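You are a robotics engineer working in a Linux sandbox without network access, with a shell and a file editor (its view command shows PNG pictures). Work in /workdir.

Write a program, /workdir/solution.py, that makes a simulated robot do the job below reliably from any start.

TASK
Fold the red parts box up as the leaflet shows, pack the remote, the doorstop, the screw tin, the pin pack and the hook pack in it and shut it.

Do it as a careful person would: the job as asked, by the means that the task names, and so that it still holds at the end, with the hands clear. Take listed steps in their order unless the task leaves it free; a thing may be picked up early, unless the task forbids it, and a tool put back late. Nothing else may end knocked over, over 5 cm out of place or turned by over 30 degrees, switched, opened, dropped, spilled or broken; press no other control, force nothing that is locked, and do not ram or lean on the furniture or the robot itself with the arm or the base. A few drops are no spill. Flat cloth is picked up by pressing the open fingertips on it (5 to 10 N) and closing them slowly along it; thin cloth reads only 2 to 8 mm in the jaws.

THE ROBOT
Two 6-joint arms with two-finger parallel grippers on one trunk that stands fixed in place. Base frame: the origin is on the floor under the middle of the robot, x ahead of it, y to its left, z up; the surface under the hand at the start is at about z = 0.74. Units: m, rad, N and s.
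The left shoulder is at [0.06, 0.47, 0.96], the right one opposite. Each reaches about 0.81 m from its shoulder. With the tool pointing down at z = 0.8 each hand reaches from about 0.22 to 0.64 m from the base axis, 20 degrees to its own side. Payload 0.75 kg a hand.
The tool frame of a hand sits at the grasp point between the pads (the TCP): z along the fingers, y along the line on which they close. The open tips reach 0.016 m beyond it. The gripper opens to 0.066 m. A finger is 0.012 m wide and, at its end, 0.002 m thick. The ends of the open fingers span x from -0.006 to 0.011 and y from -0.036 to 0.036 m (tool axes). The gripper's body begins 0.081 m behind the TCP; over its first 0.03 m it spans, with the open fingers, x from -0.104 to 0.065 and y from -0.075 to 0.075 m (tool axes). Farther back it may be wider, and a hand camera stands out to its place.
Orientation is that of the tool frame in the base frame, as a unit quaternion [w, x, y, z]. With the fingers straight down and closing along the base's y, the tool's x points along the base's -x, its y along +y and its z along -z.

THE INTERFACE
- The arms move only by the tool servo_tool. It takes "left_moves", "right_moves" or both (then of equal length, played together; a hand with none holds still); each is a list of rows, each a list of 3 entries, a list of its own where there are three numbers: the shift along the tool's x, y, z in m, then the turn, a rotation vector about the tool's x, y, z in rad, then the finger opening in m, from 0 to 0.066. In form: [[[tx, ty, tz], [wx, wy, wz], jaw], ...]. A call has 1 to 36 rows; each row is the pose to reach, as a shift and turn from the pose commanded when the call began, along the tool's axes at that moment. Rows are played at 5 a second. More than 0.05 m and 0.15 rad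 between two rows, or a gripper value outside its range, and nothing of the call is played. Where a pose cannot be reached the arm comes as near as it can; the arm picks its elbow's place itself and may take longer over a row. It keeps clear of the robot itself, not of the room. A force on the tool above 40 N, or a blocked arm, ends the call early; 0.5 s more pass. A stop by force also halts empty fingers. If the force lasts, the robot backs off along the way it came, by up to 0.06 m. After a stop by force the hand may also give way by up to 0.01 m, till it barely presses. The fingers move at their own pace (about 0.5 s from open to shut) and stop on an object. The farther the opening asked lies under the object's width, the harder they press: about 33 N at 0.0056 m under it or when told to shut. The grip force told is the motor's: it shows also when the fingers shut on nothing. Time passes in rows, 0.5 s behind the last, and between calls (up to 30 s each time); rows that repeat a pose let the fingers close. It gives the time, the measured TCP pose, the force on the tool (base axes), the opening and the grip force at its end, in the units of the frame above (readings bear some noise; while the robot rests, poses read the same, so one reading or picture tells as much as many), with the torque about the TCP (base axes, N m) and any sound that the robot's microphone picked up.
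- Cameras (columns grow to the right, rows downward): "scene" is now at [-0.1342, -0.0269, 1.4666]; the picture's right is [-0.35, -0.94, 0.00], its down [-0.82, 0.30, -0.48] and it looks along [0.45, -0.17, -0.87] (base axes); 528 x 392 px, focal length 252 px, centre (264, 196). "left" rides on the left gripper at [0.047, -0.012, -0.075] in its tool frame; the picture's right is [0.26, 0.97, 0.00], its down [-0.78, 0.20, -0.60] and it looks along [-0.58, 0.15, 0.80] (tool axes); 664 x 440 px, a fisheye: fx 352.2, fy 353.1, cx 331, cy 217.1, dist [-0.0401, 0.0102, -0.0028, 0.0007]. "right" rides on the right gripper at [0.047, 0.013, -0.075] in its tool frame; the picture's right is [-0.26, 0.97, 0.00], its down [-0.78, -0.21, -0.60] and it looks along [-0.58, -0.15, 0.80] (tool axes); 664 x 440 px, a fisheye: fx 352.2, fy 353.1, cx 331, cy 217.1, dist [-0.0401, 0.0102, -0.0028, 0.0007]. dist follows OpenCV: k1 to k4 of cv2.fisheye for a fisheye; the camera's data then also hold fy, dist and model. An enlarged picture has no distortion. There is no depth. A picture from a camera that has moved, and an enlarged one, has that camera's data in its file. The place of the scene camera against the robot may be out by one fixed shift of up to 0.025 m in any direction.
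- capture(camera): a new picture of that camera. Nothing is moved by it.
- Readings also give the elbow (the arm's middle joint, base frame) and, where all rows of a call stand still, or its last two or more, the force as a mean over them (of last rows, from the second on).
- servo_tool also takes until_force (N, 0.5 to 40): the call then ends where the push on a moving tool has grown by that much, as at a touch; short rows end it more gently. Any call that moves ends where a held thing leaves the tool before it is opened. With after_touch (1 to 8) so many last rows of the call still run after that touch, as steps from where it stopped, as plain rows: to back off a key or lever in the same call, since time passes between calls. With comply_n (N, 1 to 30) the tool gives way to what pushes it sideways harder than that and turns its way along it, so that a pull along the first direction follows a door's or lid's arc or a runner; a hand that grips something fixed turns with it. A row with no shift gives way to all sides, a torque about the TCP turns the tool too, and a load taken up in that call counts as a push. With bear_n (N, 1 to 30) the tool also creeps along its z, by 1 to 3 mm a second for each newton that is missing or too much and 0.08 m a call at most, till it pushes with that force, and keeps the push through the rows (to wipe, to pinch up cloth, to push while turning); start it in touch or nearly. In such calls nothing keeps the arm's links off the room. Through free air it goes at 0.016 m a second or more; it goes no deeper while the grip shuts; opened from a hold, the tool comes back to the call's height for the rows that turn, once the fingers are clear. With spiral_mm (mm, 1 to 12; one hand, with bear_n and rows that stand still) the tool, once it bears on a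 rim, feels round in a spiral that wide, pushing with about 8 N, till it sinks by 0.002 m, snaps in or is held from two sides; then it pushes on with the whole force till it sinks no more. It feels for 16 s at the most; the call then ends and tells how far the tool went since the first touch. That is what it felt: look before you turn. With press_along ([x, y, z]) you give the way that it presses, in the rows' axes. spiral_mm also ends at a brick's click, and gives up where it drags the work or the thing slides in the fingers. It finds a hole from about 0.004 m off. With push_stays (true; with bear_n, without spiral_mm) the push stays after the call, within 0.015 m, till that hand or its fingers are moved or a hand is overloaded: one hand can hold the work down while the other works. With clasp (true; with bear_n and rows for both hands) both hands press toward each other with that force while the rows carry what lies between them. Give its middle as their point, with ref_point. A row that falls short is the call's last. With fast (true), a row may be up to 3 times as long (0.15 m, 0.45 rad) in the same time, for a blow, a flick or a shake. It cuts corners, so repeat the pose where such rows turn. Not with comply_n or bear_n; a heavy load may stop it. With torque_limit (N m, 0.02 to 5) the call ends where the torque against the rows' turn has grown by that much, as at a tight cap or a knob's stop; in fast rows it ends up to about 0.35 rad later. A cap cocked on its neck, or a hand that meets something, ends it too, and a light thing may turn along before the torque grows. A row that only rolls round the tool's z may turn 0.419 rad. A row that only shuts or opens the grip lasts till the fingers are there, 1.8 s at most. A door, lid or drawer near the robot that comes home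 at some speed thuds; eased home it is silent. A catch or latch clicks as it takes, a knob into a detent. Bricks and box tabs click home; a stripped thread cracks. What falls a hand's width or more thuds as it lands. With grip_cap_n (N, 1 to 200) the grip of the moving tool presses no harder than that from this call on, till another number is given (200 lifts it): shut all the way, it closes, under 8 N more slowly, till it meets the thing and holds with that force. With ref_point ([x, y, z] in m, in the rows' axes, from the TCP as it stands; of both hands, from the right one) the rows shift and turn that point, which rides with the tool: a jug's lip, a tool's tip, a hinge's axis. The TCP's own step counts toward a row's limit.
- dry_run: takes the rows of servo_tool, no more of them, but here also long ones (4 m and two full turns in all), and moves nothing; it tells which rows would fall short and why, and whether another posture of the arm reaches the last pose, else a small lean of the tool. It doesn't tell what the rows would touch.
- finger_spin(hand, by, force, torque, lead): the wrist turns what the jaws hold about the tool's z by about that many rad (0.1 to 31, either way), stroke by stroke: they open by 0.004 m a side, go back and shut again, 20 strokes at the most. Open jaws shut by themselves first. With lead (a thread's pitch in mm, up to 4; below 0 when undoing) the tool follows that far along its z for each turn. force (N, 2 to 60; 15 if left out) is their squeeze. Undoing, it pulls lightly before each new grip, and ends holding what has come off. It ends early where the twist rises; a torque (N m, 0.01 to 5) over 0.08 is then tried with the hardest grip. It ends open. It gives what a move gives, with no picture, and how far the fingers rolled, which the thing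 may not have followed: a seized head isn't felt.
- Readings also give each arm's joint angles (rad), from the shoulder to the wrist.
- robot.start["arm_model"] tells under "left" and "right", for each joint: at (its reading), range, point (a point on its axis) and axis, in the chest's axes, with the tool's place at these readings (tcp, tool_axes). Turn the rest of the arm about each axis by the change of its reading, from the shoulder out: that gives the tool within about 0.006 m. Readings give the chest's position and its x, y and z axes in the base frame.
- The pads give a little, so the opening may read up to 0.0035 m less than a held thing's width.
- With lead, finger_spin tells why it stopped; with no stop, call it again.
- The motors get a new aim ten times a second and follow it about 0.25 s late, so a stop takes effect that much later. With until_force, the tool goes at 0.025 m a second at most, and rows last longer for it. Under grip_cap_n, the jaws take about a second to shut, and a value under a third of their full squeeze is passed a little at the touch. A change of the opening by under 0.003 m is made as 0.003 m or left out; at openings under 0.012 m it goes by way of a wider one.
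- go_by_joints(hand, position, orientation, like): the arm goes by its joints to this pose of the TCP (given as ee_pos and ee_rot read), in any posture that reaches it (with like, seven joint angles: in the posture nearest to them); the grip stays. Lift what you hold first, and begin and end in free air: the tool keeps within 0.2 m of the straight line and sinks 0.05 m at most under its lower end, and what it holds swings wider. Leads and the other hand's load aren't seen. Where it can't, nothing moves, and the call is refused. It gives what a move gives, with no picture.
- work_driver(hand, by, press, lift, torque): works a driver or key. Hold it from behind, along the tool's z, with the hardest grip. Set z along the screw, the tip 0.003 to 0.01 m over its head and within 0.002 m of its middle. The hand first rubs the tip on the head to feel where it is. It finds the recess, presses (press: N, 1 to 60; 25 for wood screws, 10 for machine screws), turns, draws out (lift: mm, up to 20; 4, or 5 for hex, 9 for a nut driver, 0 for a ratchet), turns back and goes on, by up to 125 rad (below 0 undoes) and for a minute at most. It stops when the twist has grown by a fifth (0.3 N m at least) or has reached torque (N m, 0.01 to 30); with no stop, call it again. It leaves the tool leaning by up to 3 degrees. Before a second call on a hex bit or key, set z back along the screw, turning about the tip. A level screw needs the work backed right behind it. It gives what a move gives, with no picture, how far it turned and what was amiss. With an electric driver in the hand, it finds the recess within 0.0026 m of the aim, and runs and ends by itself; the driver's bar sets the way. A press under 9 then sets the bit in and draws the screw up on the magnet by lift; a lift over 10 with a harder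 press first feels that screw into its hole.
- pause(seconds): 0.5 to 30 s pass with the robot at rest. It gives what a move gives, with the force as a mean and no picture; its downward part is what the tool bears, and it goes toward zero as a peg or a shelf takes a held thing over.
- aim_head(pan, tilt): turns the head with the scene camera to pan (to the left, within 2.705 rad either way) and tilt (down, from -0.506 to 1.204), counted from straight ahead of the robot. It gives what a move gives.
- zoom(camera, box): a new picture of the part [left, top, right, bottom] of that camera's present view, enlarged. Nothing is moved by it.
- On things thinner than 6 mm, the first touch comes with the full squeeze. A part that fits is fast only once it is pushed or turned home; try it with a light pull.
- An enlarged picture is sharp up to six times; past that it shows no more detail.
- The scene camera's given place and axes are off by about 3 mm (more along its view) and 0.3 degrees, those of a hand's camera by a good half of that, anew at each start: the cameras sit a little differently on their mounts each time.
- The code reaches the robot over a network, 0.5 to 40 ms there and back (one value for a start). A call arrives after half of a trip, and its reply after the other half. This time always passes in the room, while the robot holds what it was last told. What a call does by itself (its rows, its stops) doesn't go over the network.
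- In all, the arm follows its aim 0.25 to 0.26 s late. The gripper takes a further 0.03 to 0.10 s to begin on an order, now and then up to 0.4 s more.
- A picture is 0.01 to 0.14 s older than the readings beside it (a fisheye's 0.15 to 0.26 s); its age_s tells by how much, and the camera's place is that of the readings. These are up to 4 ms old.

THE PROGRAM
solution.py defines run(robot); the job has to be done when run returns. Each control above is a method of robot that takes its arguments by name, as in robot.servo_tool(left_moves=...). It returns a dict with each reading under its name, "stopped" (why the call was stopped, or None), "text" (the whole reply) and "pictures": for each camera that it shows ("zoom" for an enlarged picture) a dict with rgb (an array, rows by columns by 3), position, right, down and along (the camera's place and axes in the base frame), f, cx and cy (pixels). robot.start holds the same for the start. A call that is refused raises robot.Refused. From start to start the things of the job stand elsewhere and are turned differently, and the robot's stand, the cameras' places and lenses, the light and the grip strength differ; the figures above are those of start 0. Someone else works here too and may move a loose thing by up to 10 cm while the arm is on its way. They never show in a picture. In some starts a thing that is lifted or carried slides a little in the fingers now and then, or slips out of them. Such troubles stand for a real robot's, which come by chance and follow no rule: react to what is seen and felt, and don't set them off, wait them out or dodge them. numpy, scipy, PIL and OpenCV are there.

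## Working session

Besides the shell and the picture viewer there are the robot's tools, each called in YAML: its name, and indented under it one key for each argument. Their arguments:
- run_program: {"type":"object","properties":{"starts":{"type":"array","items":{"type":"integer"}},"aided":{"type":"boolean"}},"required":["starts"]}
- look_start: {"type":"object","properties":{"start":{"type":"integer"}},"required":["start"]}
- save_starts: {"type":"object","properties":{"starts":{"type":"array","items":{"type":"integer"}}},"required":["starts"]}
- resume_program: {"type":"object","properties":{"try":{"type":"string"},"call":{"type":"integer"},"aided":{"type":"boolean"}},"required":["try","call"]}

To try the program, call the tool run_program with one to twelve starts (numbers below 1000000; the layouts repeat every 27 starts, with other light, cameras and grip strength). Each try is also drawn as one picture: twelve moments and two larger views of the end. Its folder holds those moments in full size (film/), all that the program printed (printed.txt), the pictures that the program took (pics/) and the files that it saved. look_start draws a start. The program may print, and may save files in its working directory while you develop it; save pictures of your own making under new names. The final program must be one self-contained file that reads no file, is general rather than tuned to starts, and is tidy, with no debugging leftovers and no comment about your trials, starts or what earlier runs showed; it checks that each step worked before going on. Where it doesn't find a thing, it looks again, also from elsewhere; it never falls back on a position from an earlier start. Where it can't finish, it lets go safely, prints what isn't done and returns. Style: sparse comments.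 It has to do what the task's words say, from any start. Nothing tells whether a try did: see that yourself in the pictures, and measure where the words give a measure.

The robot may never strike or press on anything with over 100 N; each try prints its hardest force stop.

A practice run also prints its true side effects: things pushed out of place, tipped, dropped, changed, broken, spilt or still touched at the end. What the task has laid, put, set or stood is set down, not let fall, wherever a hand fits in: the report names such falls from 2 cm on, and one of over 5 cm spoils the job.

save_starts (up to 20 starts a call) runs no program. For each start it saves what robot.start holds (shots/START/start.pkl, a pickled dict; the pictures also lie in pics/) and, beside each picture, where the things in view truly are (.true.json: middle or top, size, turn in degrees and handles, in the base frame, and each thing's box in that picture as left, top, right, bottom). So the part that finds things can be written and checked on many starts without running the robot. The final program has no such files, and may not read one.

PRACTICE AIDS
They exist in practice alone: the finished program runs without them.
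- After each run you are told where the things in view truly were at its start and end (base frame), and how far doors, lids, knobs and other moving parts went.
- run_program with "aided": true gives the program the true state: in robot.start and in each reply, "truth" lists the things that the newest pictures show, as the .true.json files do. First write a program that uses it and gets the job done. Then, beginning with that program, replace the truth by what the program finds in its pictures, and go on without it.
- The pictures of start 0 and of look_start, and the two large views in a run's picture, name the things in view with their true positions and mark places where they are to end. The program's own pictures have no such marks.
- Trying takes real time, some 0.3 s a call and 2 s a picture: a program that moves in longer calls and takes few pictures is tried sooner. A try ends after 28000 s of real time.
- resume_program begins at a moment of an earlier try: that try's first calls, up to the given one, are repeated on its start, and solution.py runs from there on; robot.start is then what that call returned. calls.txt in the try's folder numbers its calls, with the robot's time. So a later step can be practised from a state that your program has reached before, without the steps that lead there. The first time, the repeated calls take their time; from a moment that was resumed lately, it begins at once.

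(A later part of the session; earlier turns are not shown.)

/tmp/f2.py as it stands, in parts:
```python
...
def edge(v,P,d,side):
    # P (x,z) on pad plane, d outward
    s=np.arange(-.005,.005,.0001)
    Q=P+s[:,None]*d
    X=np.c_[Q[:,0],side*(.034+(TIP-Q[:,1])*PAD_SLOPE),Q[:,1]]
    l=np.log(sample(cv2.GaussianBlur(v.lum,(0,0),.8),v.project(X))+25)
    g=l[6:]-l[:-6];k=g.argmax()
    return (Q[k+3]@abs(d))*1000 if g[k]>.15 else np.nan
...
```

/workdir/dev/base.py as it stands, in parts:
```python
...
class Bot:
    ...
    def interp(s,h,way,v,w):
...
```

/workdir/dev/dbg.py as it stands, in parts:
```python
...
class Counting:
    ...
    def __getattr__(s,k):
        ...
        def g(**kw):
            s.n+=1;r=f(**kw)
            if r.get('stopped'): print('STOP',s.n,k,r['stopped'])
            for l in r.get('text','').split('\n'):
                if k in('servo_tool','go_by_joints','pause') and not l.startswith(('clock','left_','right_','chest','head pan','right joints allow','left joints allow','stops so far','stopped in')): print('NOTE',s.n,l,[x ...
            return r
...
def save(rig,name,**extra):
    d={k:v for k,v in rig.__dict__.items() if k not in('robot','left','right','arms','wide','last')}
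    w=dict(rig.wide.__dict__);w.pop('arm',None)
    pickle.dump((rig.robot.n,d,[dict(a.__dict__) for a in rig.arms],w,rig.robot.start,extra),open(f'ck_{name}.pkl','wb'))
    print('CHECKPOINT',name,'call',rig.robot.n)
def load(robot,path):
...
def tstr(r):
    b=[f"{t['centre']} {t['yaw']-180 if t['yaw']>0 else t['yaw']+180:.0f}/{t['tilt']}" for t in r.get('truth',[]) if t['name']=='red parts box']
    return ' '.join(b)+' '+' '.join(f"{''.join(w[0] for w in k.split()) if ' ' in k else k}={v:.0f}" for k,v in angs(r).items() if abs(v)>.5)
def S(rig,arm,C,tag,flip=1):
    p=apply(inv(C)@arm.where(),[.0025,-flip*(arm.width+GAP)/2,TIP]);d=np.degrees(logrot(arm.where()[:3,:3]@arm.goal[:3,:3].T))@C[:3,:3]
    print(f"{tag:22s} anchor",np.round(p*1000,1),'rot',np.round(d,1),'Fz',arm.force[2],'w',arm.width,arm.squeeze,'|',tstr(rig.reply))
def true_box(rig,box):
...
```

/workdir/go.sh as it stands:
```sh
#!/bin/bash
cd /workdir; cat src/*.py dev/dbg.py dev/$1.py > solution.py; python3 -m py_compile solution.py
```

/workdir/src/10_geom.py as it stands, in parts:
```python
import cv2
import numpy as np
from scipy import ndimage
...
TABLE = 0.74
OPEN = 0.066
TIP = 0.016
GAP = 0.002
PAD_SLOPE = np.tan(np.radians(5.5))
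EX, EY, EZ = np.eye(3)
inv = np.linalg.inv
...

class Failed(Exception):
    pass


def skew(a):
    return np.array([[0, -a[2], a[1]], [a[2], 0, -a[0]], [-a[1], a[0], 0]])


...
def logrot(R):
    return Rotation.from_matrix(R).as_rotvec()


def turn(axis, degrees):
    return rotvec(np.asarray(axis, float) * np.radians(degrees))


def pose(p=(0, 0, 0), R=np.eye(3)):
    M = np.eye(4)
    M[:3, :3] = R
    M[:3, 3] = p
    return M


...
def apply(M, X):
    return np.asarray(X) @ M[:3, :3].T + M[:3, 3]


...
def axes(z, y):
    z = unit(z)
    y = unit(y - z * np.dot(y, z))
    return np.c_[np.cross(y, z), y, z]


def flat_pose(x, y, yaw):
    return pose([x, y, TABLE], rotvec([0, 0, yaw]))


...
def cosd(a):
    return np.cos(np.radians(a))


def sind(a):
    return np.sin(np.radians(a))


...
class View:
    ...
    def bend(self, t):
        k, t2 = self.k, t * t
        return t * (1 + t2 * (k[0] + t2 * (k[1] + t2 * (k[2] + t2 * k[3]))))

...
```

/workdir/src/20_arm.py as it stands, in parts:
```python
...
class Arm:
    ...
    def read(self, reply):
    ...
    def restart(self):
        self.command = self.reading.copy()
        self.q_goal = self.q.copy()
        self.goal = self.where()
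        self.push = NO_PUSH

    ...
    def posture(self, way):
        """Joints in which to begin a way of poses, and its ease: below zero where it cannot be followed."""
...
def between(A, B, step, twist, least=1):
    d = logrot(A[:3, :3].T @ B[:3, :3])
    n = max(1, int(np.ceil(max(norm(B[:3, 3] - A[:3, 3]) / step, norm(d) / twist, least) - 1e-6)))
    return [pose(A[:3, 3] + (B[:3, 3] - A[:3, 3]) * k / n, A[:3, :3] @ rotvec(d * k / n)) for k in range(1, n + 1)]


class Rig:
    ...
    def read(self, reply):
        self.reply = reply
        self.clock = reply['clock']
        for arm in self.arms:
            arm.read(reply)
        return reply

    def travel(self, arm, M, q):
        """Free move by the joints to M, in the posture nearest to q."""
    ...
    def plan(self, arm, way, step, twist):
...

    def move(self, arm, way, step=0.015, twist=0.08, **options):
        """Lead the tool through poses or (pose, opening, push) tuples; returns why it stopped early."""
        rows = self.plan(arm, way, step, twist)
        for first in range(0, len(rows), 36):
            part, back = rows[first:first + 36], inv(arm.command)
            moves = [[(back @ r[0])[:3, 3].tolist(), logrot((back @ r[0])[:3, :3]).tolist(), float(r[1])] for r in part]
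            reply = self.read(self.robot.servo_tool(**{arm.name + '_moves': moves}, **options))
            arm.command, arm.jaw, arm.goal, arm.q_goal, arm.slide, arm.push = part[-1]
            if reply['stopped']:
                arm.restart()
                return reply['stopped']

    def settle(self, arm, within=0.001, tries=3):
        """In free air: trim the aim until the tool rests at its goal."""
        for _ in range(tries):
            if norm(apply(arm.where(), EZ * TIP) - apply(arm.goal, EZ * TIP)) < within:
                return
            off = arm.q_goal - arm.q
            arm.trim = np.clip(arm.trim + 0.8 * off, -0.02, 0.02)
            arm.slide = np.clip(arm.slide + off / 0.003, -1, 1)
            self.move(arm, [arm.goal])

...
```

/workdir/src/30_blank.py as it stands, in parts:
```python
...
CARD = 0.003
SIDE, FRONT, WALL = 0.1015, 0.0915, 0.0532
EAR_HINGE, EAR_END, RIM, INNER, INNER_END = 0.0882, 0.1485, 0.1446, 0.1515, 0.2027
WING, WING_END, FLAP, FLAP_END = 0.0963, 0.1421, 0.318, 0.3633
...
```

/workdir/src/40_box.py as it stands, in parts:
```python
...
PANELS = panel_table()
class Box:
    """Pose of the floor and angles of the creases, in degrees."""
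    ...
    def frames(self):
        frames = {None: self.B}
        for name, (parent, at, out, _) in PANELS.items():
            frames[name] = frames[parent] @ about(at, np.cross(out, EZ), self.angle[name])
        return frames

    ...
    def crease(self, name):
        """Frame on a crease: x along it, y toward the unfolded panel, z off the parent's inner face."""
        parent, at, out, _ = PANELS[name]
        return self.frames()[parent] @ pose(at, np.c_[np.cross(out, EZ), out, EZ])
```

```bash
cd /workdir && python3 - <<'E'
s=open('src/10_geom.py').read()
s=s.replace("""class Failed(Exception):
    pass
""","""class Failed(Exception):
    pass


class Stopped(Failed):
    pass
""")
open('src/10_geom.py','w').write(s)
s=open('src/20_arm.py').read()
s=s.replace("""                arm.restart()
                return reply['stopped']""","""                arm.restart()
                raise Stopped(reply['stopped'])""").replace("tuples; returns why it stopped early.","tuples.")
open('src/20_arm.py','w').write(s)
E
cat > src/50_fold.py <<'E'


WIDE = OPEN + GAP
HOVER = 0.12
PRESS = 24
# Angle to which a crease is folded, and where it then comes to rest.
FOLDED, RESTS = [12, 30, 60, 75, 135, 150, 180], [0, 10, 25, 35, 76, 87, 110]
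LENGTH = {'near': WALL, 'far': WALL, 'front': WALL + 0.0015, 'near wing': WING_END - WING, 'far wing': WING_END - WING,
          'flap': FLAP_END - FLAP}


def profile(name, angle):
    """A folded panel's cross-section in its crease's frame: its outer face, and the inner corner of its edge."""
    links = [(INNER - RIM, angle / 2), (INNER_END - INNER, angle)] if name == 'top' else [(LENGTH[name], angle)]
    p, outer = np.zeros(2), []
    for length, a in links:
        way, off = np.array([cosd(a), sind(a)]), CARD / 2 * np.array([sind(a), -cosd(a)])
        outer += [p + off + way * t for t in np.linspace(0, length, int(length / 0.0005))]
        p = p + way * length
    return np.array(outer), p - off


def tip_height(lean):
    return CARD / 2 + 0.002 * max(sind(lean), 0)


def in_hand(points, inset, lean):
    """Across and up the fingers, from the tip that stands on the parent panel."""
    p = points - [-inset, tip_height(lean)]
    return p @ [cosd(lean), sind(lean)], p @ [-sind(lean), cosd(lean)]


def gap_for(name, angle, inset, lean):
    outer, end = profile(name, angle)
    across, up = in_hand(np.r_[outer, [end]], inset, lean)
    return np.max((across - up * PAD_SLOPE)[up > min(0, up.max() - 1e-4)])


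def rolling_way(name, rest, inset, tilt, most=36):
    """(angle, lean, gap) while the panel's edge sticks to the outer finger and the hand rolls."""
    angles = np.arange(rest, 110, 0.5)
    ends = np.array([profile(name, a)[1] for a in angles])
    bite = in_hand(ends[0], inset, tilt)[1]
    way = [(angles[abs(in_hand(ends, inset, lean)[1] - bite).argmin()], lean) for lean in np.linspace(tilt, most, 14)]
    return [(angle, lean, gap_for(name, angle, inset, lean)) for angle, lean in way]


def sliding_way(name, rest, inset, target, most=40):
    """(angle, lean, gap) while the closing outer finger pushes the panel over."""
    radius, lean, way = min(0.8 * inset, 0.03), 0, []
    for angle in np.linspace(rest, target, int(abs(target - rest) / 5) + 2):
        if way and angle > 55:
            lean = min(np.degrees(np.arctan2(radius * sind(angle), inset + radius * cosd(angle))), lean + 4.5, most)
        across, up = in_hand(profile(name, angle)[1], inset, lean)
        if way and across + up * PAD_SLOPE < 0.002:
            break
        way.append((angle, lean, gap_for(name, angle, inset, lean)))
    return way


def stand(C, inset, lean, gap, rise, flip):
    """The hand with one fingertip at inset inside the crease C."""
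    R = turn(EX, lean) @ axes(-EZ, flip * EY)
    return C @ pose([0, -inset, tip_height(lean) + rise] - R @ [0.003, -flip * gap / 2, TIP], R)


def tips_at(p, R):
    return pose(p - R @ [0.003, 0, TIP], R)


def lifted(M, height):
    return pose([0, 0, height]) @ M


def pushing(M, point, force):
    return np.r_[force, np.cross(point - M[:3, 3], force)]


def easiest(arm, options):
    """Of (choice, way of poses) pairs, the choice that the arm follows best, with its first joints."""
    ease, q, choice = max(((*arm.posture(way)[::-1], choice) for choice, way in options), key=lambda o: o[0])
    if ease < 0:
        raise Failed('a place is out of reach')
    return choice, q


def withdraw(rig, arm, jaw=OPEN):
    """Open where the hand stands and leave along the fingers."""
    here = arm.goal
    rig.move(arm, [(here, jaw)] * 3, grip_cap_n=200)
    out = here @ pose([0, 0, -0.06])
    rig.move(arm, [out, lifted(out, max(TABLE + HOVER + TIP - out[2, 3], 0))], step=0.02)


def pry(rig, arm, box, name, target, hold=0):
    """One fingertip stands inside the crease while the other finger takes the panel's edge up and over."""
    rest = box.bend(name)
    reach, height = profile(name, rest)[0].max(0)
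    inset = min(WIDE - 0.0065 - reach, 0.05)
    places = [(box.crease(name) @ pose([x, 0, 0]), flip) for x in (0,) for flip in (1, -1)]
    (C, flip), q = easiest(arm, [((C, flip), [stand(C, inset, 0, WIDE, HOVER, flip), stand(C, inset, -5, WIDE, 0, flip),
                                              stand(C, inset, 40, 0.04, 0, flip)]) for C, flip in places])

    def pressing(lean, gap, under=0., force=PRESS):
        M = stand(C, inset, lean, gap, 0, flip)
        return M, gap - GAP - under, pushing(M, apply(C, [0, -inset, 0]), -force * EZ)

    def roll(way, under, force=PRESS, **options):
        rig.move(arm, [pressing(lean, min(gap, WIDE), under, force) for _, lean, gap in way], step=0.008, **options)

    def outer_finger_bears():
        return arm.torque @ C[:3, 0] > 0.1

    rig.travel(arm, stand(C, inset, 0, WIDE, HOVER, flip), q)
    rig.move(arm, [(stand(C, inset, -1, WIDE, height + 0.008, flip), OPEN)], step=0.02, grip_cap_n=200)
    rig.settle(arm)
    try:
        tilt = -1
        rig.move(arm, [stand(C, inset, tilt, WIDE, 0.003, flip), pressing(tilt, WIDE)], step=0.008)
        S(rig, arm, C, 'touch', flip)
        if rest < 4:
            while not outer_finger_bears() and tilt > -5.5:
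                tilt -= 0.5
                rig.move(arm, [pressing(tilt, WIDE)])
            while outer_finger_bears() and tilt < 1:
                tilt += 0.4
                rig.move(arm, [pressing(tilt, WIDE)])
        for _ in range(4):
            if rest > 45:
                break
            steep = gap_for(name, 55, inset, tilt)
            gap = gap_for(name, rest, inset, tilt)
            rig.move(arm, [(pressing(tilt, gap)[0], steep - GAP, pressing(tilt, gap)[2])] * 5, grip_cap_n=9)
            S(rig, arm, C, f'pinch {tilt:.1f} {rest:.0f} {gap - GAP:.4f}', flip)
            if arm.width + GAP < gap_for(name, 45, inset, tilt):
                rest = 55
                break
            way = rolling_way(name, rest, inset, tilt)
            roll(way[1:], 0.01)
            S(rig, arm, C, 'want %.0f/%.0f/%.4f' % (*way[-1][:2], way[-1][2] - GAP), flip)
            rest, tilt = np.interp(way[-1][0], FOLDED, RESTS), -1
            roll([(0, lean, gap + 0.005) for _, lean, gap in way[:1:-3]] + [(0, tilt, WIDE)], 0, twist=0.14)
        way = sliding_way(name, rest, inset, target)
        roll(way + way[-1:] * (1 + 5 * hold), 0.001, grip_cap_n=12)
        S(rig, arm, C, 'want %.0f/%.0f/%.4f' % (*way[-1][:2], way[-1][2] - GAP), flip)
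        back = [(0, lean, gap + 0.005) for angle, lean, gap in way[::-2] if angle > way[-1][0] / 2]
        roll(back + [(0, 5, back[-1][2] + 0.005)], 0, 10, twist=0.12, grip_cap_n=200)
        rig.move(arm, [stand(C, inset, 0, arm.jaw + GAP, 0.004, flip), stand(C, inset, 0, arm.jaw + GAP, HOVER, flip)], step=0.025)
    except Stopped:
        withdraw(rig, arm)
    S(rig, arm, C, 'left', flip)


def wall_grip(box, name, along, flip, bite=0.025):
    """The hand on a standing wall, from above."""
    C, angle = box.crease(name), box.angle[name]
    up = C[:3, :3] @ [0, cosd(angle), sind(angle)]
    return tips_at(apply(C, [along, 0, 0]) + up * (WALL - bite), axes(-up, flip * C[:3, 1]))


def shift_box(rig, arm, box, name, B):
    """Slide the box to B by a standing wall."""
    ways = [[lifted(M, HOVER), M, B @ inv(box.B) @ M] for M in (wall_grip(box, name, 0, flip) for flip in (1, -1))]
    (above, start, end), q = easiest(arm, [(way, way) for way in ways])
    rig.travel(arm, above, q)
    rig.move(arm, [(start @ pose([0, 0, -0.04]), 0.03), start], grip_cap_n=200)
    rig.move(arm, [(start, 0)] * 5, grip_cap_n=18)
    rig.move(arm, [lifted(start, 0.002), lifted(end, 0.002), end], step=0.008, twist=0.04)
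    withdraw(rig, arm, 0.03)
    box.B = B


def ear_grip(box, name, angle, flip, bite=0.02, radius=0.038):
    wall, C = PANELS[name][0], box.crease(name)
    up = box.frames()[wall][:3, :3] @ PANELS[wall][2]
    way, normal = C[:3, :3] @ [0, cosd(angle), sind(angle)], C[:3, :3] @ [0, -sind(angle), cosd(angle)]
    return tips_at(C[:3, 3] + up * (0.0247 - bite) + way * radius, axes(-up, flip * normal))


def fold_ear(rig, arm, box, name, target):
    """Take a standing ear from above and turn it about its crease."""
    rest = box.angle[name]
    angles = np.linspace(rest, target, int((target - rest) / 6) + 2)
    ways = [[ear_grip(box, name, a, flip) for a in angles] for flip in (1, -1)]
    way, q = easiest(arm, [(way, [lifted(way[0], HOVER)] + way[::5] + way[-1:]) for way in ways])
    rig.travel(arm, lifted(way[0], HOVER), q)
    rig.move(arm, [(way[0] @ pose([0, 0, -0.035]), 0.025), way[0]], grip_cap_n=200)
    rig.move(arm, [(way[0], 0)] * 5, grip_cap_n=15)
    print('   grip', arm.width, arm.force, tstr(rig.reply))
    down = np.r_[-EAR_PUSH * EZ, 0, 0, 0]
    for k in range(0, len(way), 9):
        rig.move(arm, [(M, 0, down) for M in way[k:k + 9]], twist=0.12)
        print('   ear', round(angles[k:k + 9][-1]), arm.width, arm.force, tstr(rig.reply))
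    rig.move(arm, [(M, 0, down) for M, a in zip(way[::-1], angles[::-1]) if a > np.interp(target, FOLDED, RESTS)], twist=0.12)
    withdraw(rig, arm, 0.025)


EAR_PUSH = 3
E
cat > dev/e10.py <<'E'
def run(robot):
    rig,e=load(robot,'/workdir/runs/022_start4/ck_cal.pkl');L,R=rig.arms;box=Box(e['B']);arm=R
    for name in('near','far'):
        for k in range(4):
            true_box(rig,box)
            if box.angle[name]>74: break
            pry(rig,arm,box,name,135 if box.angle[name]>45 else 115,4*(box.angle[name]>45))
        if name=='near': shift_box(rig,arm,box,name,flat_pose(.395,-.22,0))
    save(rig,'walls',B=box.B)
    for name in('near front ear','far front ear','near back ear','far back ear'):
        true_box(rig,box);fold_ear(rig,arm,box,name,150)
    true_box(rig,box);print(tstr(rig.last))
    save(rig,'ears',B=box.B)
E
./go.sh e10
```

```text
(no output)
```

resume_program:
  try: "022_start4"
  call: 32
  aided: true

```text
start 4: the program crashed; ended at 128 s after 57 calls; force stops 1, the hardest at 43 N; side effects: none; picture: runs/027_start4/film.png
truly, at the start (base frame, m): red parts box middle [0.404, -0.175, 0.741], turned 174.0 degrees; remote middle [0.368, 0.081, 0.749], turned 91.0 degrees; red parts box inside top [0.404, -0.177, 0.743], turned 174.0 degrees; doorstop middle [0.33, 0.168, 0.751], turned -145.0 degrees; screw tin middle [0.478, 0.163, 0.75], turned -118.0 degrees; pin pack middle [0.584, 0.048, 0.75], turned 72.0 degrees; hook pack middle [0.697, 0.181, 0.75], turned 92.0 degrees; red parts box right side middle [0.277, -0.162, 0.741], turned to 0.0 degrees (shut 90.0, open 0.0); red parts box right front ear middle [0.289, -0.045, 0.741], turned to -0.0 degrees (shut 90.0, open 0.0); red parts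 box front wall middle [0.416, -0.057, 0.741], turned to -0.0 degrees (shut 90.0, open 0.0); red parts box right back ear middle [0.265, -0.279, 0.741], turned to 0.0 degrees (shut 90.0, open 0.0); red parts box back wall middle [0.393, -0.293, 0.741], turned to -0.0 degrees (shut 90.0, open 0.0); red parts box wall top middle [0.419, -0.027, 0.741], turned to -0.0 degrees (shut 90.0, open 0.0); red parts box inner wall middle [0.422, 0.002, 0.741], turned to -0.0 degrees (shut 90.0, open 0.0); red parts box left side middle [0.532, -0.188, 0.741], turned to 0.0 degrees (shut 90.0, open 0.0); red parts box left front ear middle [0.544, -0.071, 0.741], turned to -0.0 degrees (shut 90.0, open 0.0)
truly, at the end (base frame, m): red parts box middle [0.454, -0.175, 0.742], turned 170.0 degrees; remote middle [0.368, 0.081, 0.749], turned 91.0 degrees; red parts box inside top [0.453, -0.177, 0.743], turned 170.0 degrees; doorstop middle [0.33, 0.168, 0.751], turned -145.0 degrees; screw tin middle [0.478, 0.163, 0.75], turned -118.0 degrees; pin pack middle [0.584, 0.048, 0.75], turned 72.0 degrees; hook pack middle [0.697, 0.181, 0.75], turned 92.0 degrees; red parts box right back ear middle [0.328, -0.273, 0.767], turned to -0.1 degrees (shut 90.0, open 0.0); red parts box right side middle [0.347, -0.157, 0.767], turned to 76.2 degrees (shut 90.0, open 0.0); red parts box right lid wing middle [0.298, -0.387, 0.742], turned to 0.0 degrees (shut 90.0, open 0.0); red parts box right front ear middle [0.367, -0.041, 0.767], turned to -0.2 degrees (shut 90.0, open 0.0); red parts box back wall middle [0.434, -0.292, 0.741], turned to -0.0 degrees (shut 90.0, open 0.0); red parts box lid middle [0.415, -0.403, 0.741], turned to 0.0 degrees (shut 90.0, open 0.0); red parts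 box front wall middle [0.473, -0.058, 0.742], turned to 0.0 degrees (shut 90.0, open 0.0); red parts box wall top middle [0.478, -0.029, 0.742], turned to -0.0 degrees (shut 90.0, open 0.0); red parts box inner wall middle [0.483, 0.0, 0.742], turned to -0.0 degrees (shut 90.0, open 0.0)
truly, parts that move: red parts box right side turns from 90 (shut) to 0 (open) degrees: 0 at the start, 0 to 138 on the way, 76.2 at the end; red parts box right front ear turns from 90 (shut) to 0 (open) degrees: -0 at the start, -8.1 to -0 on the way, -0.2 at the end; red parts box front wall turns from 90 (shut) to 0 (open) degrees: -0 at the start, -0 to 0.1 on the way, 0 at the end; red parts box right back ear turns from 90 (shut) to 0 (open) degrees: 0 at the start, -8.3 to 0 on the way, -0.1 at the end; red parts box back wall turns from 90 (shut) to 0 (open) degrees: -0 at the start, -0 to -0 on the way, -0 at the end; red parts box wall top turns from 90 (shut) to 0 (open) degrees: -0 at the start, -0 to -0 on the way, -0 at the end; red parts box inner wall turns from 90 (shut) to 0 (open) degrees: -0 at the start, -0 to -0 on the way, -0 at the end; red parts box left side turns from 90 (shut) to 0 (open) degrees: 0 at the start, 0 to 0.1 on the way, 0.1 at the end
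0658 0.0 | [0.41, -0.173, 0.741] -6/0 near=42
pinch -1.0 42 0.0556   anchor [ -2.7 -19.    1.2] rot [ 0.5  0.3 -0.2] Fz 26.7 w 0.0498 3.1 | [0.41, -0.173, 0.741] -6/0 near=54
want 115/40/0.0240     anchor [ -2.2 -19.5   2. ] rot [ 0.   0.5 -0. ] Fz 28.5 w 0.0199 0.1 | [0.41, -0.173, 0.741] -6/0 near=122
left                   anchor [  1.4 -20.4 121.8] rot [ 0.1 -0.2 -0.1] Fz -6.2 w 0.0566 0.0 | [0.413, -0.173, 0.742] -6/0 near=64
touch                  anchor [ -2.1 -33.8   1.2] rot [ 0.1  0.5 -0.1] Fz 33.3 w 0.0658 0.0 | [0.424, -0.178, 0.741] -8/0 near=50
want 135/40/0.0236     anchor [ -1.6 -31.9   1.9] rot [0.3 1.1 0.2] Fz 30.5 w 0.0196 0.1 | [0.424, -0.177, 0.741] -8/0 near=124 nfe=-1 nbe=-1
left                   anchor [  0.5 -36.6 122.2] rot [-0.1  0.1 -0.1] Fz -6.7 w 0.0647 0.1 | [0.43, -0.177, 0.742] -8/0 near=69 nfe=-1 nbe=-1
touch                  anchor [ -4.  -38.6   0.7] rot [ 0.1  0.5 -0.2] Fz 32.0 w 0.0647 0.2 | [0.43, -0.177, 0.741] -8/0 near=69 nbe=-1 nfe=-1
STOP 80 servo_tool stopped in row 19 (right hand): the held thing left the tool; the commanded pose is now the measured one
left                   anchor [ -2.2 -94.  107.5] rot [-1.2 -0.4 -0.1] Fz -6.7 w 0.0655 0.0 | [0.451, -0.174, 0.742] -9/0 near=76
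NOTE 86 right hand out of reach, approached as far as the arm can: row 11 (row 11: the arm would meet the robot's body; short by 0.006 m and 0.017 rad) ['stops so far']
Traceback (most recent call last):
  File "solution.py", line 896, in run
    pry(rig,arm,box,name,135 if box.angle[name]>45 else 115,4*(box.angle[name]>45))
    ~~~^^^^^^^^^^^^^^^^^^^^^^^^^^^^^^^^^^^^^^^^^^^^^^^^^^^^^^^^^^^^^^^^^^^^^^^^^^^^
  File "solution.py", line 695, in pry
    (C, flip), q = easiest(arm, [((C, flip), [stand(C, inset, 0, WIDE, HOVER, flip), stand(C, inset, -5, WIDE, 0, flip),
                   ~~~~~~~^^^^^^^^^^^^^^^^^^^^^^^^^^^^^^^^^^^^^^^^^^^^^^^^^^^^^^^^^^^^^^^^^^^^^^^^^^^^^^^^^^^^^^^^^^^^^^
  File "solution.py", line 677, in easiest
    raise Failed('a place is out of reach')
<run_path>.Failed: a place is out of reach
```

```bash
cd /workdir && cat $(ls -td runs/* | head -1)/printed.txt | cut -c1-150 | head -30
```

```text
touch                  anchor [-4.8 -7.5  1. ] rot [ 0.2  0.6 -0.3] Fz 34.2 w 0.0658 0.0 | [0.404, -0.175, 0.741] -6/0 
pinch -2.6 0 0.0592    anchor [-4.8 -7.3  1.3] rot [ 0.6  0.9 -0.3] Fz 31.2 w 0.0627 7.0 | [0.404, -0.175, 0.741] -6/0 
want 45/36/0.0552      anchor [-4.5 -8.   1.7] rot [0.2 0.8 0.3] Fz 34.4 w 0.0585 7.0 | [0.404, -0.175, 0.741] -6/0 near=45
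pinch -1.0 18 0.0559   anchor [-4.4 -6.2  1.1] rot [ 0.5  1.  -0.5] Fz 27.9 w 0.0585 7.5 | [0.404, -0.175, 0.741] -6/0 near=18
want 61/36/0.0506      anchor [-3.7 -6.7  1.9] rot [0.4 0.9 0.2] Fz 33.7 w 0.0529 7.6 | [0.404, -0.175, 0.741] -6/0 near=62
pinch -1.0 26 0.0525   anchor [-4.1 -5.8  1.2] rot [ 0.6  0.9 -0.4] Fz 29.0 w 0.0521 5.9 | [0.404, -0.175, 0.741] -6/0 near=32
want 70/36/0.0462      anchor [-3.7 -6.3  1.8] rot [-0.2  0.4 -0.2] Fz 24.3 w 0.0353 0.2 | [0.404, -0.174, 0.741] -6/0 near=89
STOP 53 servo_tool stopped in row 2 (right hand): the force on the tool passed its limit at 43 N (the readings are from after the stop); the commanded
left                   anchor [ -3.4 -53.6 105.1] rot [-1.  -0.8 -0.2] Fz -7.0 w 0.0661 0.1 | [0.41, -0.173, 0.742] -6/0 near=42
touch                  anchor [ -2.6 -19.    1.2] rot [ 0.5  0.2 -0.2] Fz 33.9 w 0.0658 0.0 | [0.41, -0.173, 0.741] -6/0 near=42
pinch -1.0 42 0.0556   anchor [ -2.7 -19.    1.2] rot [ 0.5  0.3 -0.2] Fz 26.7 w 0.0498 3.1 | [0.41, -0.173, 0.741] -6/0 near=54
want 115/40/0.0240     anchor [ -2.2 -19.5   2. ] rot [ 0.   0.5 -0. ] Fz 28.5 w 0.0199 0.1 | [0.41, -0.173, 0.741] -6/0 near=122
left                   anchor [  1.4 -20.4 121.8] rot [ 0.1 -0.2 -0.1] Fz -6.2 w 0.0566 0.0 | [0.413, -0.173, 0.742] -6/0 near=64
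touch                  anchor [ -2.1 -33.8   1.2] rot [ 0.1  0.5 -0.1] Fz 33.3 w 0.0658 0.0 | [0.424, -0.178, 0.741] -8/0 near=50
want 135/40/0.0236     anchor [ -1.6 -31.9   1.9] rot [0.3 1.1 0.2] Fz 30.5 w 0.0196 0.1 | [0.424, -0.177, 0.741] -8/0 near=124 nfe=-1 nbe=-1
left                   anchor [  0.5 -36.6 122.2] rot [-0.1  0.1 -0.1] Fz -6.7 w 0.0647 0.1 | [0.43, -0.177, 0.742] -8/0 near=69 nfe=-1 nbe=-1
touch                  anchor [ -4.  -38.6   0.7] rot [ 0.1  0.5 -0.2] Fz 32.0 w 0.0647 0.2 | [0.43, -0.177, 0.741] -8/0 near=69 nbe=-1 nfe=-1
STOP 80 servo_tool stopped in row 19 (right hand): the held thing left the tool; the commanded pose is now the measured one
left                   anchor [ -2.2 -94.  107.5] rot [-1.2 -0.4 -0.1] Fz -6.7 w 0.0655 0.0 | [0.451, -0.174, 0.742] -9/0 near=76
NOTE 86 right hand out of reach, approached as far as the arm can: row 11 (row 11: the arm would meet the robot's body; short by 0.006 m and 0.017 rad
Traceback (most recent call last):
  File "solution.py", line 896, in run
    pry(rig,arm,box,name,135 if box.angle[name]>45 else 115,4*(box.angle[name]>45))
    ~~~^^^^^^^^^^^^^^^^^^^^^^^^^^^^^^^^^^^^^^^^^^^^^^^^^^^^^^^^^^^^^^^^^^^^^^^^^^^^
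  File "solution.py", line 695, in pry
    (C, flip), q = easiest(arm, [((C, flip), [stand(C, inset, 0, WIDE, HOVER, flip), stand(C, inset, -5, WIDE, 0, flip),
```

```bash
cd /workdir && python3 - <<'E'
s=open('src/20_arm.py').read()
i=s.index("    def move(self");j=s.index("    def settle")
s=s[:i]+'''    def move(self, arm, way, step=0.015, twist=0.08, carrying=False, **options):
        """Lead the tool through poses or (pose, opening, push) tuples."""
        rows = self.plan(arm, way, step, twist)
        while rows:
            part, back = rows[:36], inv(arm.command)
            moves = [[(back @ r[0])[:3, 3].tolist(), logrot((back @ r[0])[:3, :3]).tolist(), float(r[1])] for r in part]
            why = self.read(self.robot.servo_tool(**{arm.name + '_moves': moves}, **options))['stopped']
            arm.command, arm.jaw, arm.goal, arm.q_goal, arm.slide, arm.push = part[-1]
            rows = rows[36:]
            if why and (carrying or 'left the tool' not in why):
                arm.restart()
                raise Stopped(why)
            if why:
                done = int(re.search(r'row (\\d+)', why).group(1))
                arm.command, row = arm.reading.copy(), part[done - 1]
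                rows = [(M, *row[1:]) for M in between(arm.command, row[0], 0.015, 0.08)] + part[done:] + rows

'''+s[j:]
open('src/20_arm.py','w').write(s)
s=open('src/10_geom.py').read()
s=s.replace("import cv2\n","import re\n\nimport cv2\n")
open('src/10_geom.py','w').write(s)
s=open('src/50_fold.py').read()
s=s.replace("PRESS = 24","PRESS = 20")
s=s.replace("+ [(0, tilt, WIDE)], 0, twist=0.14)","+ [(0, tilt, WIDE)], 0, 12, twist=0.12)")
s=s.replace("""            if arm.width + GAP < gap_for(name, 45, inset, tilt):
                rest = 55
                break
""","""            if arm.width + GAP < gap - 0.003 and rest > 20:
                rest = 55
                break
""")
s=s.replace("""            rest, tilt = np.interp(way[-1][0], FOLDED, RESTS), -1
""","""            rest, tilt = np.interp(way[-1][0], FOLDED, RESTS), -1
            if arm.width + GAP < way[-1][2] - 0.007 and rest > 22:
                rest += 10
""")
open('src/50_fold.py','w').write(s)
s=open('dev/dbg.py').read()
s=s.replace("""            if r.get('stopped'): print(""","""            if k in('servo_tool','go_by_joints'):
                h=kw.get('hand') or ('left' if 'left_moves' in kw else 'right');w,x,y,z=r[h+'_ee_rot'];Rm=Rotation.from_quat([x,y,z,w]).as_matrix()
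                open('trace.txt','a').write(f"{s.n} t={r['clock']:.0f} {k[:5]} {h[0]} n={len(kw.get(h+'_moves',[]))} p={np.round(np.array(r[h+'_ee_pos'])*1000)} z={np.round(Rm[:,2],2)} w={r[h+'_grip_width']} {r[h+'_finger_force']} F={r[h+'_ft_force']} | {tstr(r)}\\n")
            if r.get('stopped'): print(""")
open('dev/dbg.py','w').write(s)
E
cat > dev/e10.py <<'E'
def run(robot):
    rig,e=load(robot,'/workdir/runs/022_start4/ck_cal.pkl');L,R=rig.arms;box=Box(e['B']);arm=R
    for name in('near','far'):
        for k in range(5):
            true_box(rig,box)
            if box.angle[name]>72 or k==4: break
            pry(rig,arm,box,name,135 if box.angle[name]>45 else 115,4*(box.angle[name]>45))
        save(rig,name,B=box.B)
        if name=='near': shift_box(rig,arm,box,name,flat_pose(.405,-.23,0))
    for name in('near front ear','far front ear','near back ear','far back ear'):
        true_box(rig,box);fold_ear(rig,arm,box,name,150)
    true_box(rig,box);print(tstr(rig.last))
    save(rig,'ears',B=box.B)
E
./go.sh e10
```

```text
(no output)
```

resume_program:
  try: "022_start4"
  call: 32
  aided: true

```text
start 4: the program crashed; ended at 240 s after 119 calls; force stops 1, the hardest at 48 N; side effects: none; picture: runs/028_start4/film.png
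truly, at the start (base frame, m): red parts box middle [0.404, -0.175, 0.741], turned 174.0 degrees; remote middle [0.368, 0.081, 0.749], turned 91.0 degrees; red parts box inside top [0.404, -0.177, 0.743], turned 174.0 degrees; doorstop middle [0.33, 0.168, 0.751], turned -145.0 degrees; screw tin middle [0.478, 0.163, 0.75], turned -118.0 degrees; pin pack middle [0.584, 0.048, 0.75], turned 72.0 degrees; hook pack middle [0.697, 0.181, 0.75], turned 92.0 degrees; red parts box right side middle [0.277, -0.162, 0.741], turned to 0.0 degrees (shut 90.0, open 0.0); red parts box right front ear middle [0.289, -0.045, 0.741], turned to -0.0 degrees (shut 90.0, open 0.0); red parts box front wall middle [0.416, -0.057, 0.741], turned to -0.0 degrees (shut 90.0, open 0.0); red parts box right back ear middle [0.265, -0.279, 0.741], turned to 0.0 degrees (shut 90.0, open 0.0); red parts box back wall middle [0.393, -0.293, 0.741], turned to -0.0 degrees (shut 90.0, open 0.0); red parts box wall top middle [0.419, -0.027, 0.741], turned to -0.0 degrees (shut 90.0, open 0.0); red parts box inner wall middle [0.422, 0.002, 0.741], turned to -0.0 degrees (shut 90.0, open 0.0); red parts box left side middle [0.532, -0.188, 0.741], turned to 0.0 degrees (shut 90.0, open 0.0); red parts box left front ear middle [0.544, -0.071, 0.741], turned to -0.0 degrees (shut 90.0, open 0.0)
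truly, at the end (base frame, m): red parts box middle [0.375, -0.243, 0.742], turned -179.0 degrees; remote middle [0.368, 0.081, 0.749], turned 91.0 degrees; red parts box inside top [0.375, -0.245, 0.743], turned -179.0 degrees; doorstop middle [0.33, 0.168, 0.751], turned -145.0 degrees; screw tin middle [0.478, 0.163, 0.75], turned -118.0 degrees; pin pack middle [0.584, 0.048, 0.75], turned 72.0 degrees; hook pack middle [0.697, 0.181, 0.75], turned 92.0 degrees; red parts box right front ear middle [0.295, -0.15, 0.773], turned to 76.3 degrees (shut 90.0, open 0.0); red parts box right side middle [0.269, -0.246, 0.768], turned to 79.8 degrees (shut 90.0, open 0.0); red parts box front wall middle [0.372, -0.125, 0.742], turned to 0.4 degrees (shut 90.0, open 0.0); red parts box wall top middle [0.372, -0.095, 0.742], turned to -0.0 degrees (shut 90.0, open 0.0); red parts box inner wall middle [0.371, -0.066, 0.742], turned to -0.0 degrees (shut 90.0, open 0.0); red parts box left front ear middle [0.487, -0.123, 0.764], turned to 0.1 degrees (shut 90.0, open 0.0); red parts box right back ear middle [0.272, -0.363, 0.768], turned to -0.9 degrees (shut 90.0, open 0.0); red parts box left side middle [0.49, -0.24, 0.764], turned to 59.3 degrees (shut 90.0, open 0.0); red parts box back wall middle [0.378, -0.362, 0.741], turned to -0.0 degrees (shut 90.0, open 0.0)
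truly, parts that move: red parts box right side turns from 90 (shut) to 0 (open) degrees: 0 at the start, 0 to 138.7 on the way, 79.8 at the end; red parts box right front ear turns from 90 (shut) to 0 (open) degrees: -0 at the start, -8.3 to 147.7 on the way, 76.3 at the end; red parts box front wall turns from 90 (shut) to 0 (open) degrees: -0 at the start, -0 to 0.4 on the way, 0.4 at the end; red parts box right back ear turns from 90 (shut) to 0 (open) degrees: 0 at the start, -8.3 to 0 on the way, -0.9 at the end; red parts box back wall turns from 90 (shut) to 0 (open) degrees: -0 at the start, -0.1 to 0.1 on the way, -0 at the end; red parts box wall top turns from 90 (shut) to 0 (open) degrees: -0 at the start, -0 to -0 on the way, -0 at the end; red parts box inner wall turns from 90 (shut) to 0 (open) degrees: -0 at the start, -0 to -0 on the way, -0 at the end; red parts box left side turns from 90 (shut) to 0 (open) degrees: 0 at the start, 0 to 114.4 on the way, 59.3 at the end
nchor [ 0.1 -8.6  1.5] rot [ 0.3 -0.   0.1] Fz 26.0 w 0.0661 0.7 | [0.382, -0.235, 0.741] 2/0 far=17 near=79
pinch -1.0 17 0.0579   anchor [-0.  -8.8  1.7] rot [ 0.2 -0.1  0.1] Fz 14.5 w 0.0529 7.7 | [0.382, -0.235, 0.741] 2/0 far=17 near=79
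want 62/36/0.0517      anchor [  2.  -10.1   1.5] rot [-0.5 -0.1 -0.8] Fz 7.1 w 0.0476 7.8 | [0.377, -0.236, 0.741] 2/0 far=53 near=79
pinch -1.0 27 0.0540   anchor [ -1.2 -11.1   1.5] rot [-0.4 -0.1 -0. ] Fz 14.7 w 0.0465 6.2 | [0.376, -0.237, 0.741] 2/0 far=22 near=79
want 115/40/0.0152     anchor [  0.1 -14.8   1.7] rot [ 1.1  0.6 -0.1] Fz 31.1 w 0.0437 13.1 | [0.372, -0.238, 0.741] 2/0 far=66 near=79 nfe=-1
left                   anchor [ -0.2 -10.4 121.2] rot [-0.  -0.2  0.3] Fz -5.6 w 0.0459 0.1 | [0.377, -0.238, 0.742] 3/0 far=35 near=79
touch                  anchor [  0.6 -17.8   1.2] rot [-0.   0.  -0.1] Fz 27.9 w 0.0661 0.4 | [0.377, -0.238, 0.741] 3/0 far=35 near=79
pinch -1.0 35 0.0563   anchor [  0.5 -17.8   1.3] rot [-0.2  0.  -0.1] Fz 18.4 w 0.0521 5.5 | [0.377, -0.238, 0.741] 3/0 far=37 near=79
want 115/40/0.0207     anchor [  0.7 -16.9   1.2] rot [-0.4  0.2 -0.2] Fz 20.2 w 0.0185 0.0 | [0.377, -0.238, 0.741] 3/0 far=114 near=79 nfe=-1
left                   anchor [ -0.5 -16.6 121.2] rot [-0.  -0.1 -0.1] Fz -6.9 w 0.0526 0.0 | [0.376, -0.238, 0.742] 3/0 far=60 near=79 nfe=-1
CHECKPOINT far call 140
   grip 0.0022 [0.4 0.  2.1] [0.379, -0.239, 0.742] 3/0 nfe=-2 near=79 nbe=-1 far=59
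   ear 46 0.0022 [ 5.2  9.2 -3.1] [0.376, -0.242, 0.742] 2/0 nfe=43 near=80 far=59 nbe=-1
   ear 98 0.0022 [ 5.6  9.3 -5.2] [0.376, -0.243, 0.742] 2/0 nfe=95 near=80 far=59 nbe=-1
   ear 150 0.0022 [ 5.3  6.8 -4. ] [0.375, -0.244, 0.741] 2/0 nfe=148 near=80 nbe=-1 far=59
Traceback (most recent call last):
  File "solution.py", line 912, in run
    true_box(rig,box);fold_ear(rig,arm,box,name,150)
                      ~~~~~~~~^^^^^^^^^^^^^^^^^^^^^^
  File "solution.py", line 788, in fold_ear
    way, q = easiest(arm, [(way, [lifted(way[0], HOVER)] + way[::5] + way[-1:]) for way in ways])
             ~~~~~~~^^^^^^^^^^^^^^^^^^^^^^^^^^^^^^^^^^^^^^^^^^^^^^^^^^^^^^^^^^^^^^^^^^^^^^^^^^^^^
  File "solution.py", line 684, in easiest
    raise Failed('a place is out of reach')
<run_path>.Failed: a place is out of reach
```

```bash
cd /workdir && cat $(ls -td runs/* | head -1)/printed.txt | cut -c1-150 | head -24
```

```text
touch                  anchor [-0.3 -8.3  1.1] rot [-0.2  0.3  0.1] Fz 26.6 w 0.0661 0.0 | [0.404, -0.175, 0.741] -6/0 
pinch -2.1 0 0.0592    anchor [-0.6 -7.2  1.2] rot [0.1 0.5 0.3] Fz 26.2 w 0.0627 7.6 | [0.404, -0.175, 0.741] -6/0 
want 44/36/0.0553      anchor [-0.4 -7.5  1.9] rot [-0.4  0.4  0.8] Fz 29.3 w 0.0585 6.2 | [0.404, -0.175, 0.741] -6/0 near=45
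pinch -1.0 17 0.0560   anchor [-0.4 -5.2  1.3] rot [0.1 0.7 0.1] Fz 22.4 w 0.0574 7.7 | [0.404, -0.175, 0.741] -6/0 near=18
want 61/36/0.0507      anchor [ 0.  -6.3  1.7] rot [-0.2  0.6  0.8] Fz 29.0 w 0.0524 7.3 | [0.404, -0.175, 0.741] -6/0 near=61
pinch -1.0 26 0.0526   anchor [-0.5 -4.7  1.2] rot [-0.1  0.6  0. ] Fz 22.7 w 0.0442 6.1 | [0.404, -0.175, 0.741] -6/0 near=43
want 115/40/0.0136     anchor [-0.2 -4.5  2.2] rot [-0.5  0.8  0.2] Fz 25.4 w 0.0095 0.1 | [0.404, -0.175, 0.741] -6/0 near=120
left                   anchor [  2.2  -7.8 122. ] rot [-0.2  0.1 -0. ] Fz -5.9 w 0.0434 0.0 | [0.406, -0.174, 0.742] -6/0 near=62
touch                  anchor [ -3.2 -33.1   1.3] rot [ 0.1  0.5 -0.3] Fz 24.0 w 0.0655 0.1 | [0.406, -0.174, 0.741] -6/0 near=61
STOP 59 servo_tool stopped in row 24 (right hand): the held thing left the tool; the commanded pose is now the measured one
want 135/40/0.0222     anchor [ -1.5 -33.    2.4] rot [-0.2  0.8  0.8] Fz 19.2 w 0.0218 2.1 | [0.407, -0.174, 0.741] -6/0 near=139 nfe=-8 nbe=-8
left                   anchor [  2.2 -38.3 130.2] rot [-1.5 -1.1 -0.3] Fz -6.7 w 0.0638 0.1 | [0.418, -0.172, 0.742] -6/0 near=80 nfe=-1 nbe=-1
CHECKPOINT near call 63
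touch                  anchor [-1.7 -6.   1.5] rot [0.3 0.3 0.1] Fz 24.2 w 0.0661 0.1 | [0.407, -0.227, 0.741] 1/0 near=79
pinch -2.6 0 0.0592    anchor [-1.7 -5.6  1.6] rot [ 0.5  0.1 -0.1] Fz 15.4 w 0.0532 7.2 | [0.407, -0.227, 0.741] 1/0 near=79
want 45/36/0.0552      anchor [-0.1 -7.   1.5] rot [-0.7  0.4 -0.6] Fz 7.6 w 0.0434 0.0 | [0.405, -0.227, 0.741] 1/0 near=79
pinch -1.0 18 0.0559   anchor [-0.7 -9.1  1.6] rot [-0.3  0.1  0.2] Fz 17.1 w 0.0532 7.6 | [0.403, -0.228, 0.742] 2/0 near=79
want 61/36/0.0506      anchor [-0.2 -8.9  1.6] rot [-0.9 -0.  -0.4] Fz 9.8 w 0.0398 0.0 | [0.404, -0.228, 0.741] 1/0 near=79
pinch -1.0 36 0.0471   anchor [-1.3 -9.6  1.7] rot [ 0.6  0.4 -0.2] Fz 13.7 w 0.0538 7.1 | [0.403, -0.228, 0.741] 2/0 near=79
want 81/36/0.0389      anchor [-0.2 -9.1  1.6] rot [-0.8 -0.2  0. ] Fz 9.2 w 0.0283 0.1 | [0.403, -0.228, 0.741] 1/0 far=1 near=79 nfe=-1
want 115/40/0.0136     anchor [  0.4 -10.7   1. ] rot [-0.3  0.  -0.1] Fz 22.4 w 0.0137 0.2 | [0.399, -0.229, 0.742] 2/0 near=79 nfe=-1
left                   anchor [ -1.5  -7.6 121.6] rot [-0.2  0.   0.3] Fz -5.7 w 0.0442 0.0 | [0.4, -0.229, 0.742] 2/0 near=79
touch                  anchor [-0.6 -7.5  1.4] rot [ 0.2 -0.  -0.1] Fz 26.8 w 0.0661 0.7 | [0.4, -0.229, 0.741] 2/0 near=79
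pinch -2.6 0 0.0592    anchor [-0.7 -6.3  1.7] rot [ 0.4 -0.2 -0. ] Fz 17.0 w 0.0543 7.3 | [0.401, -0.229, 0.741] 2/0 near=79
```

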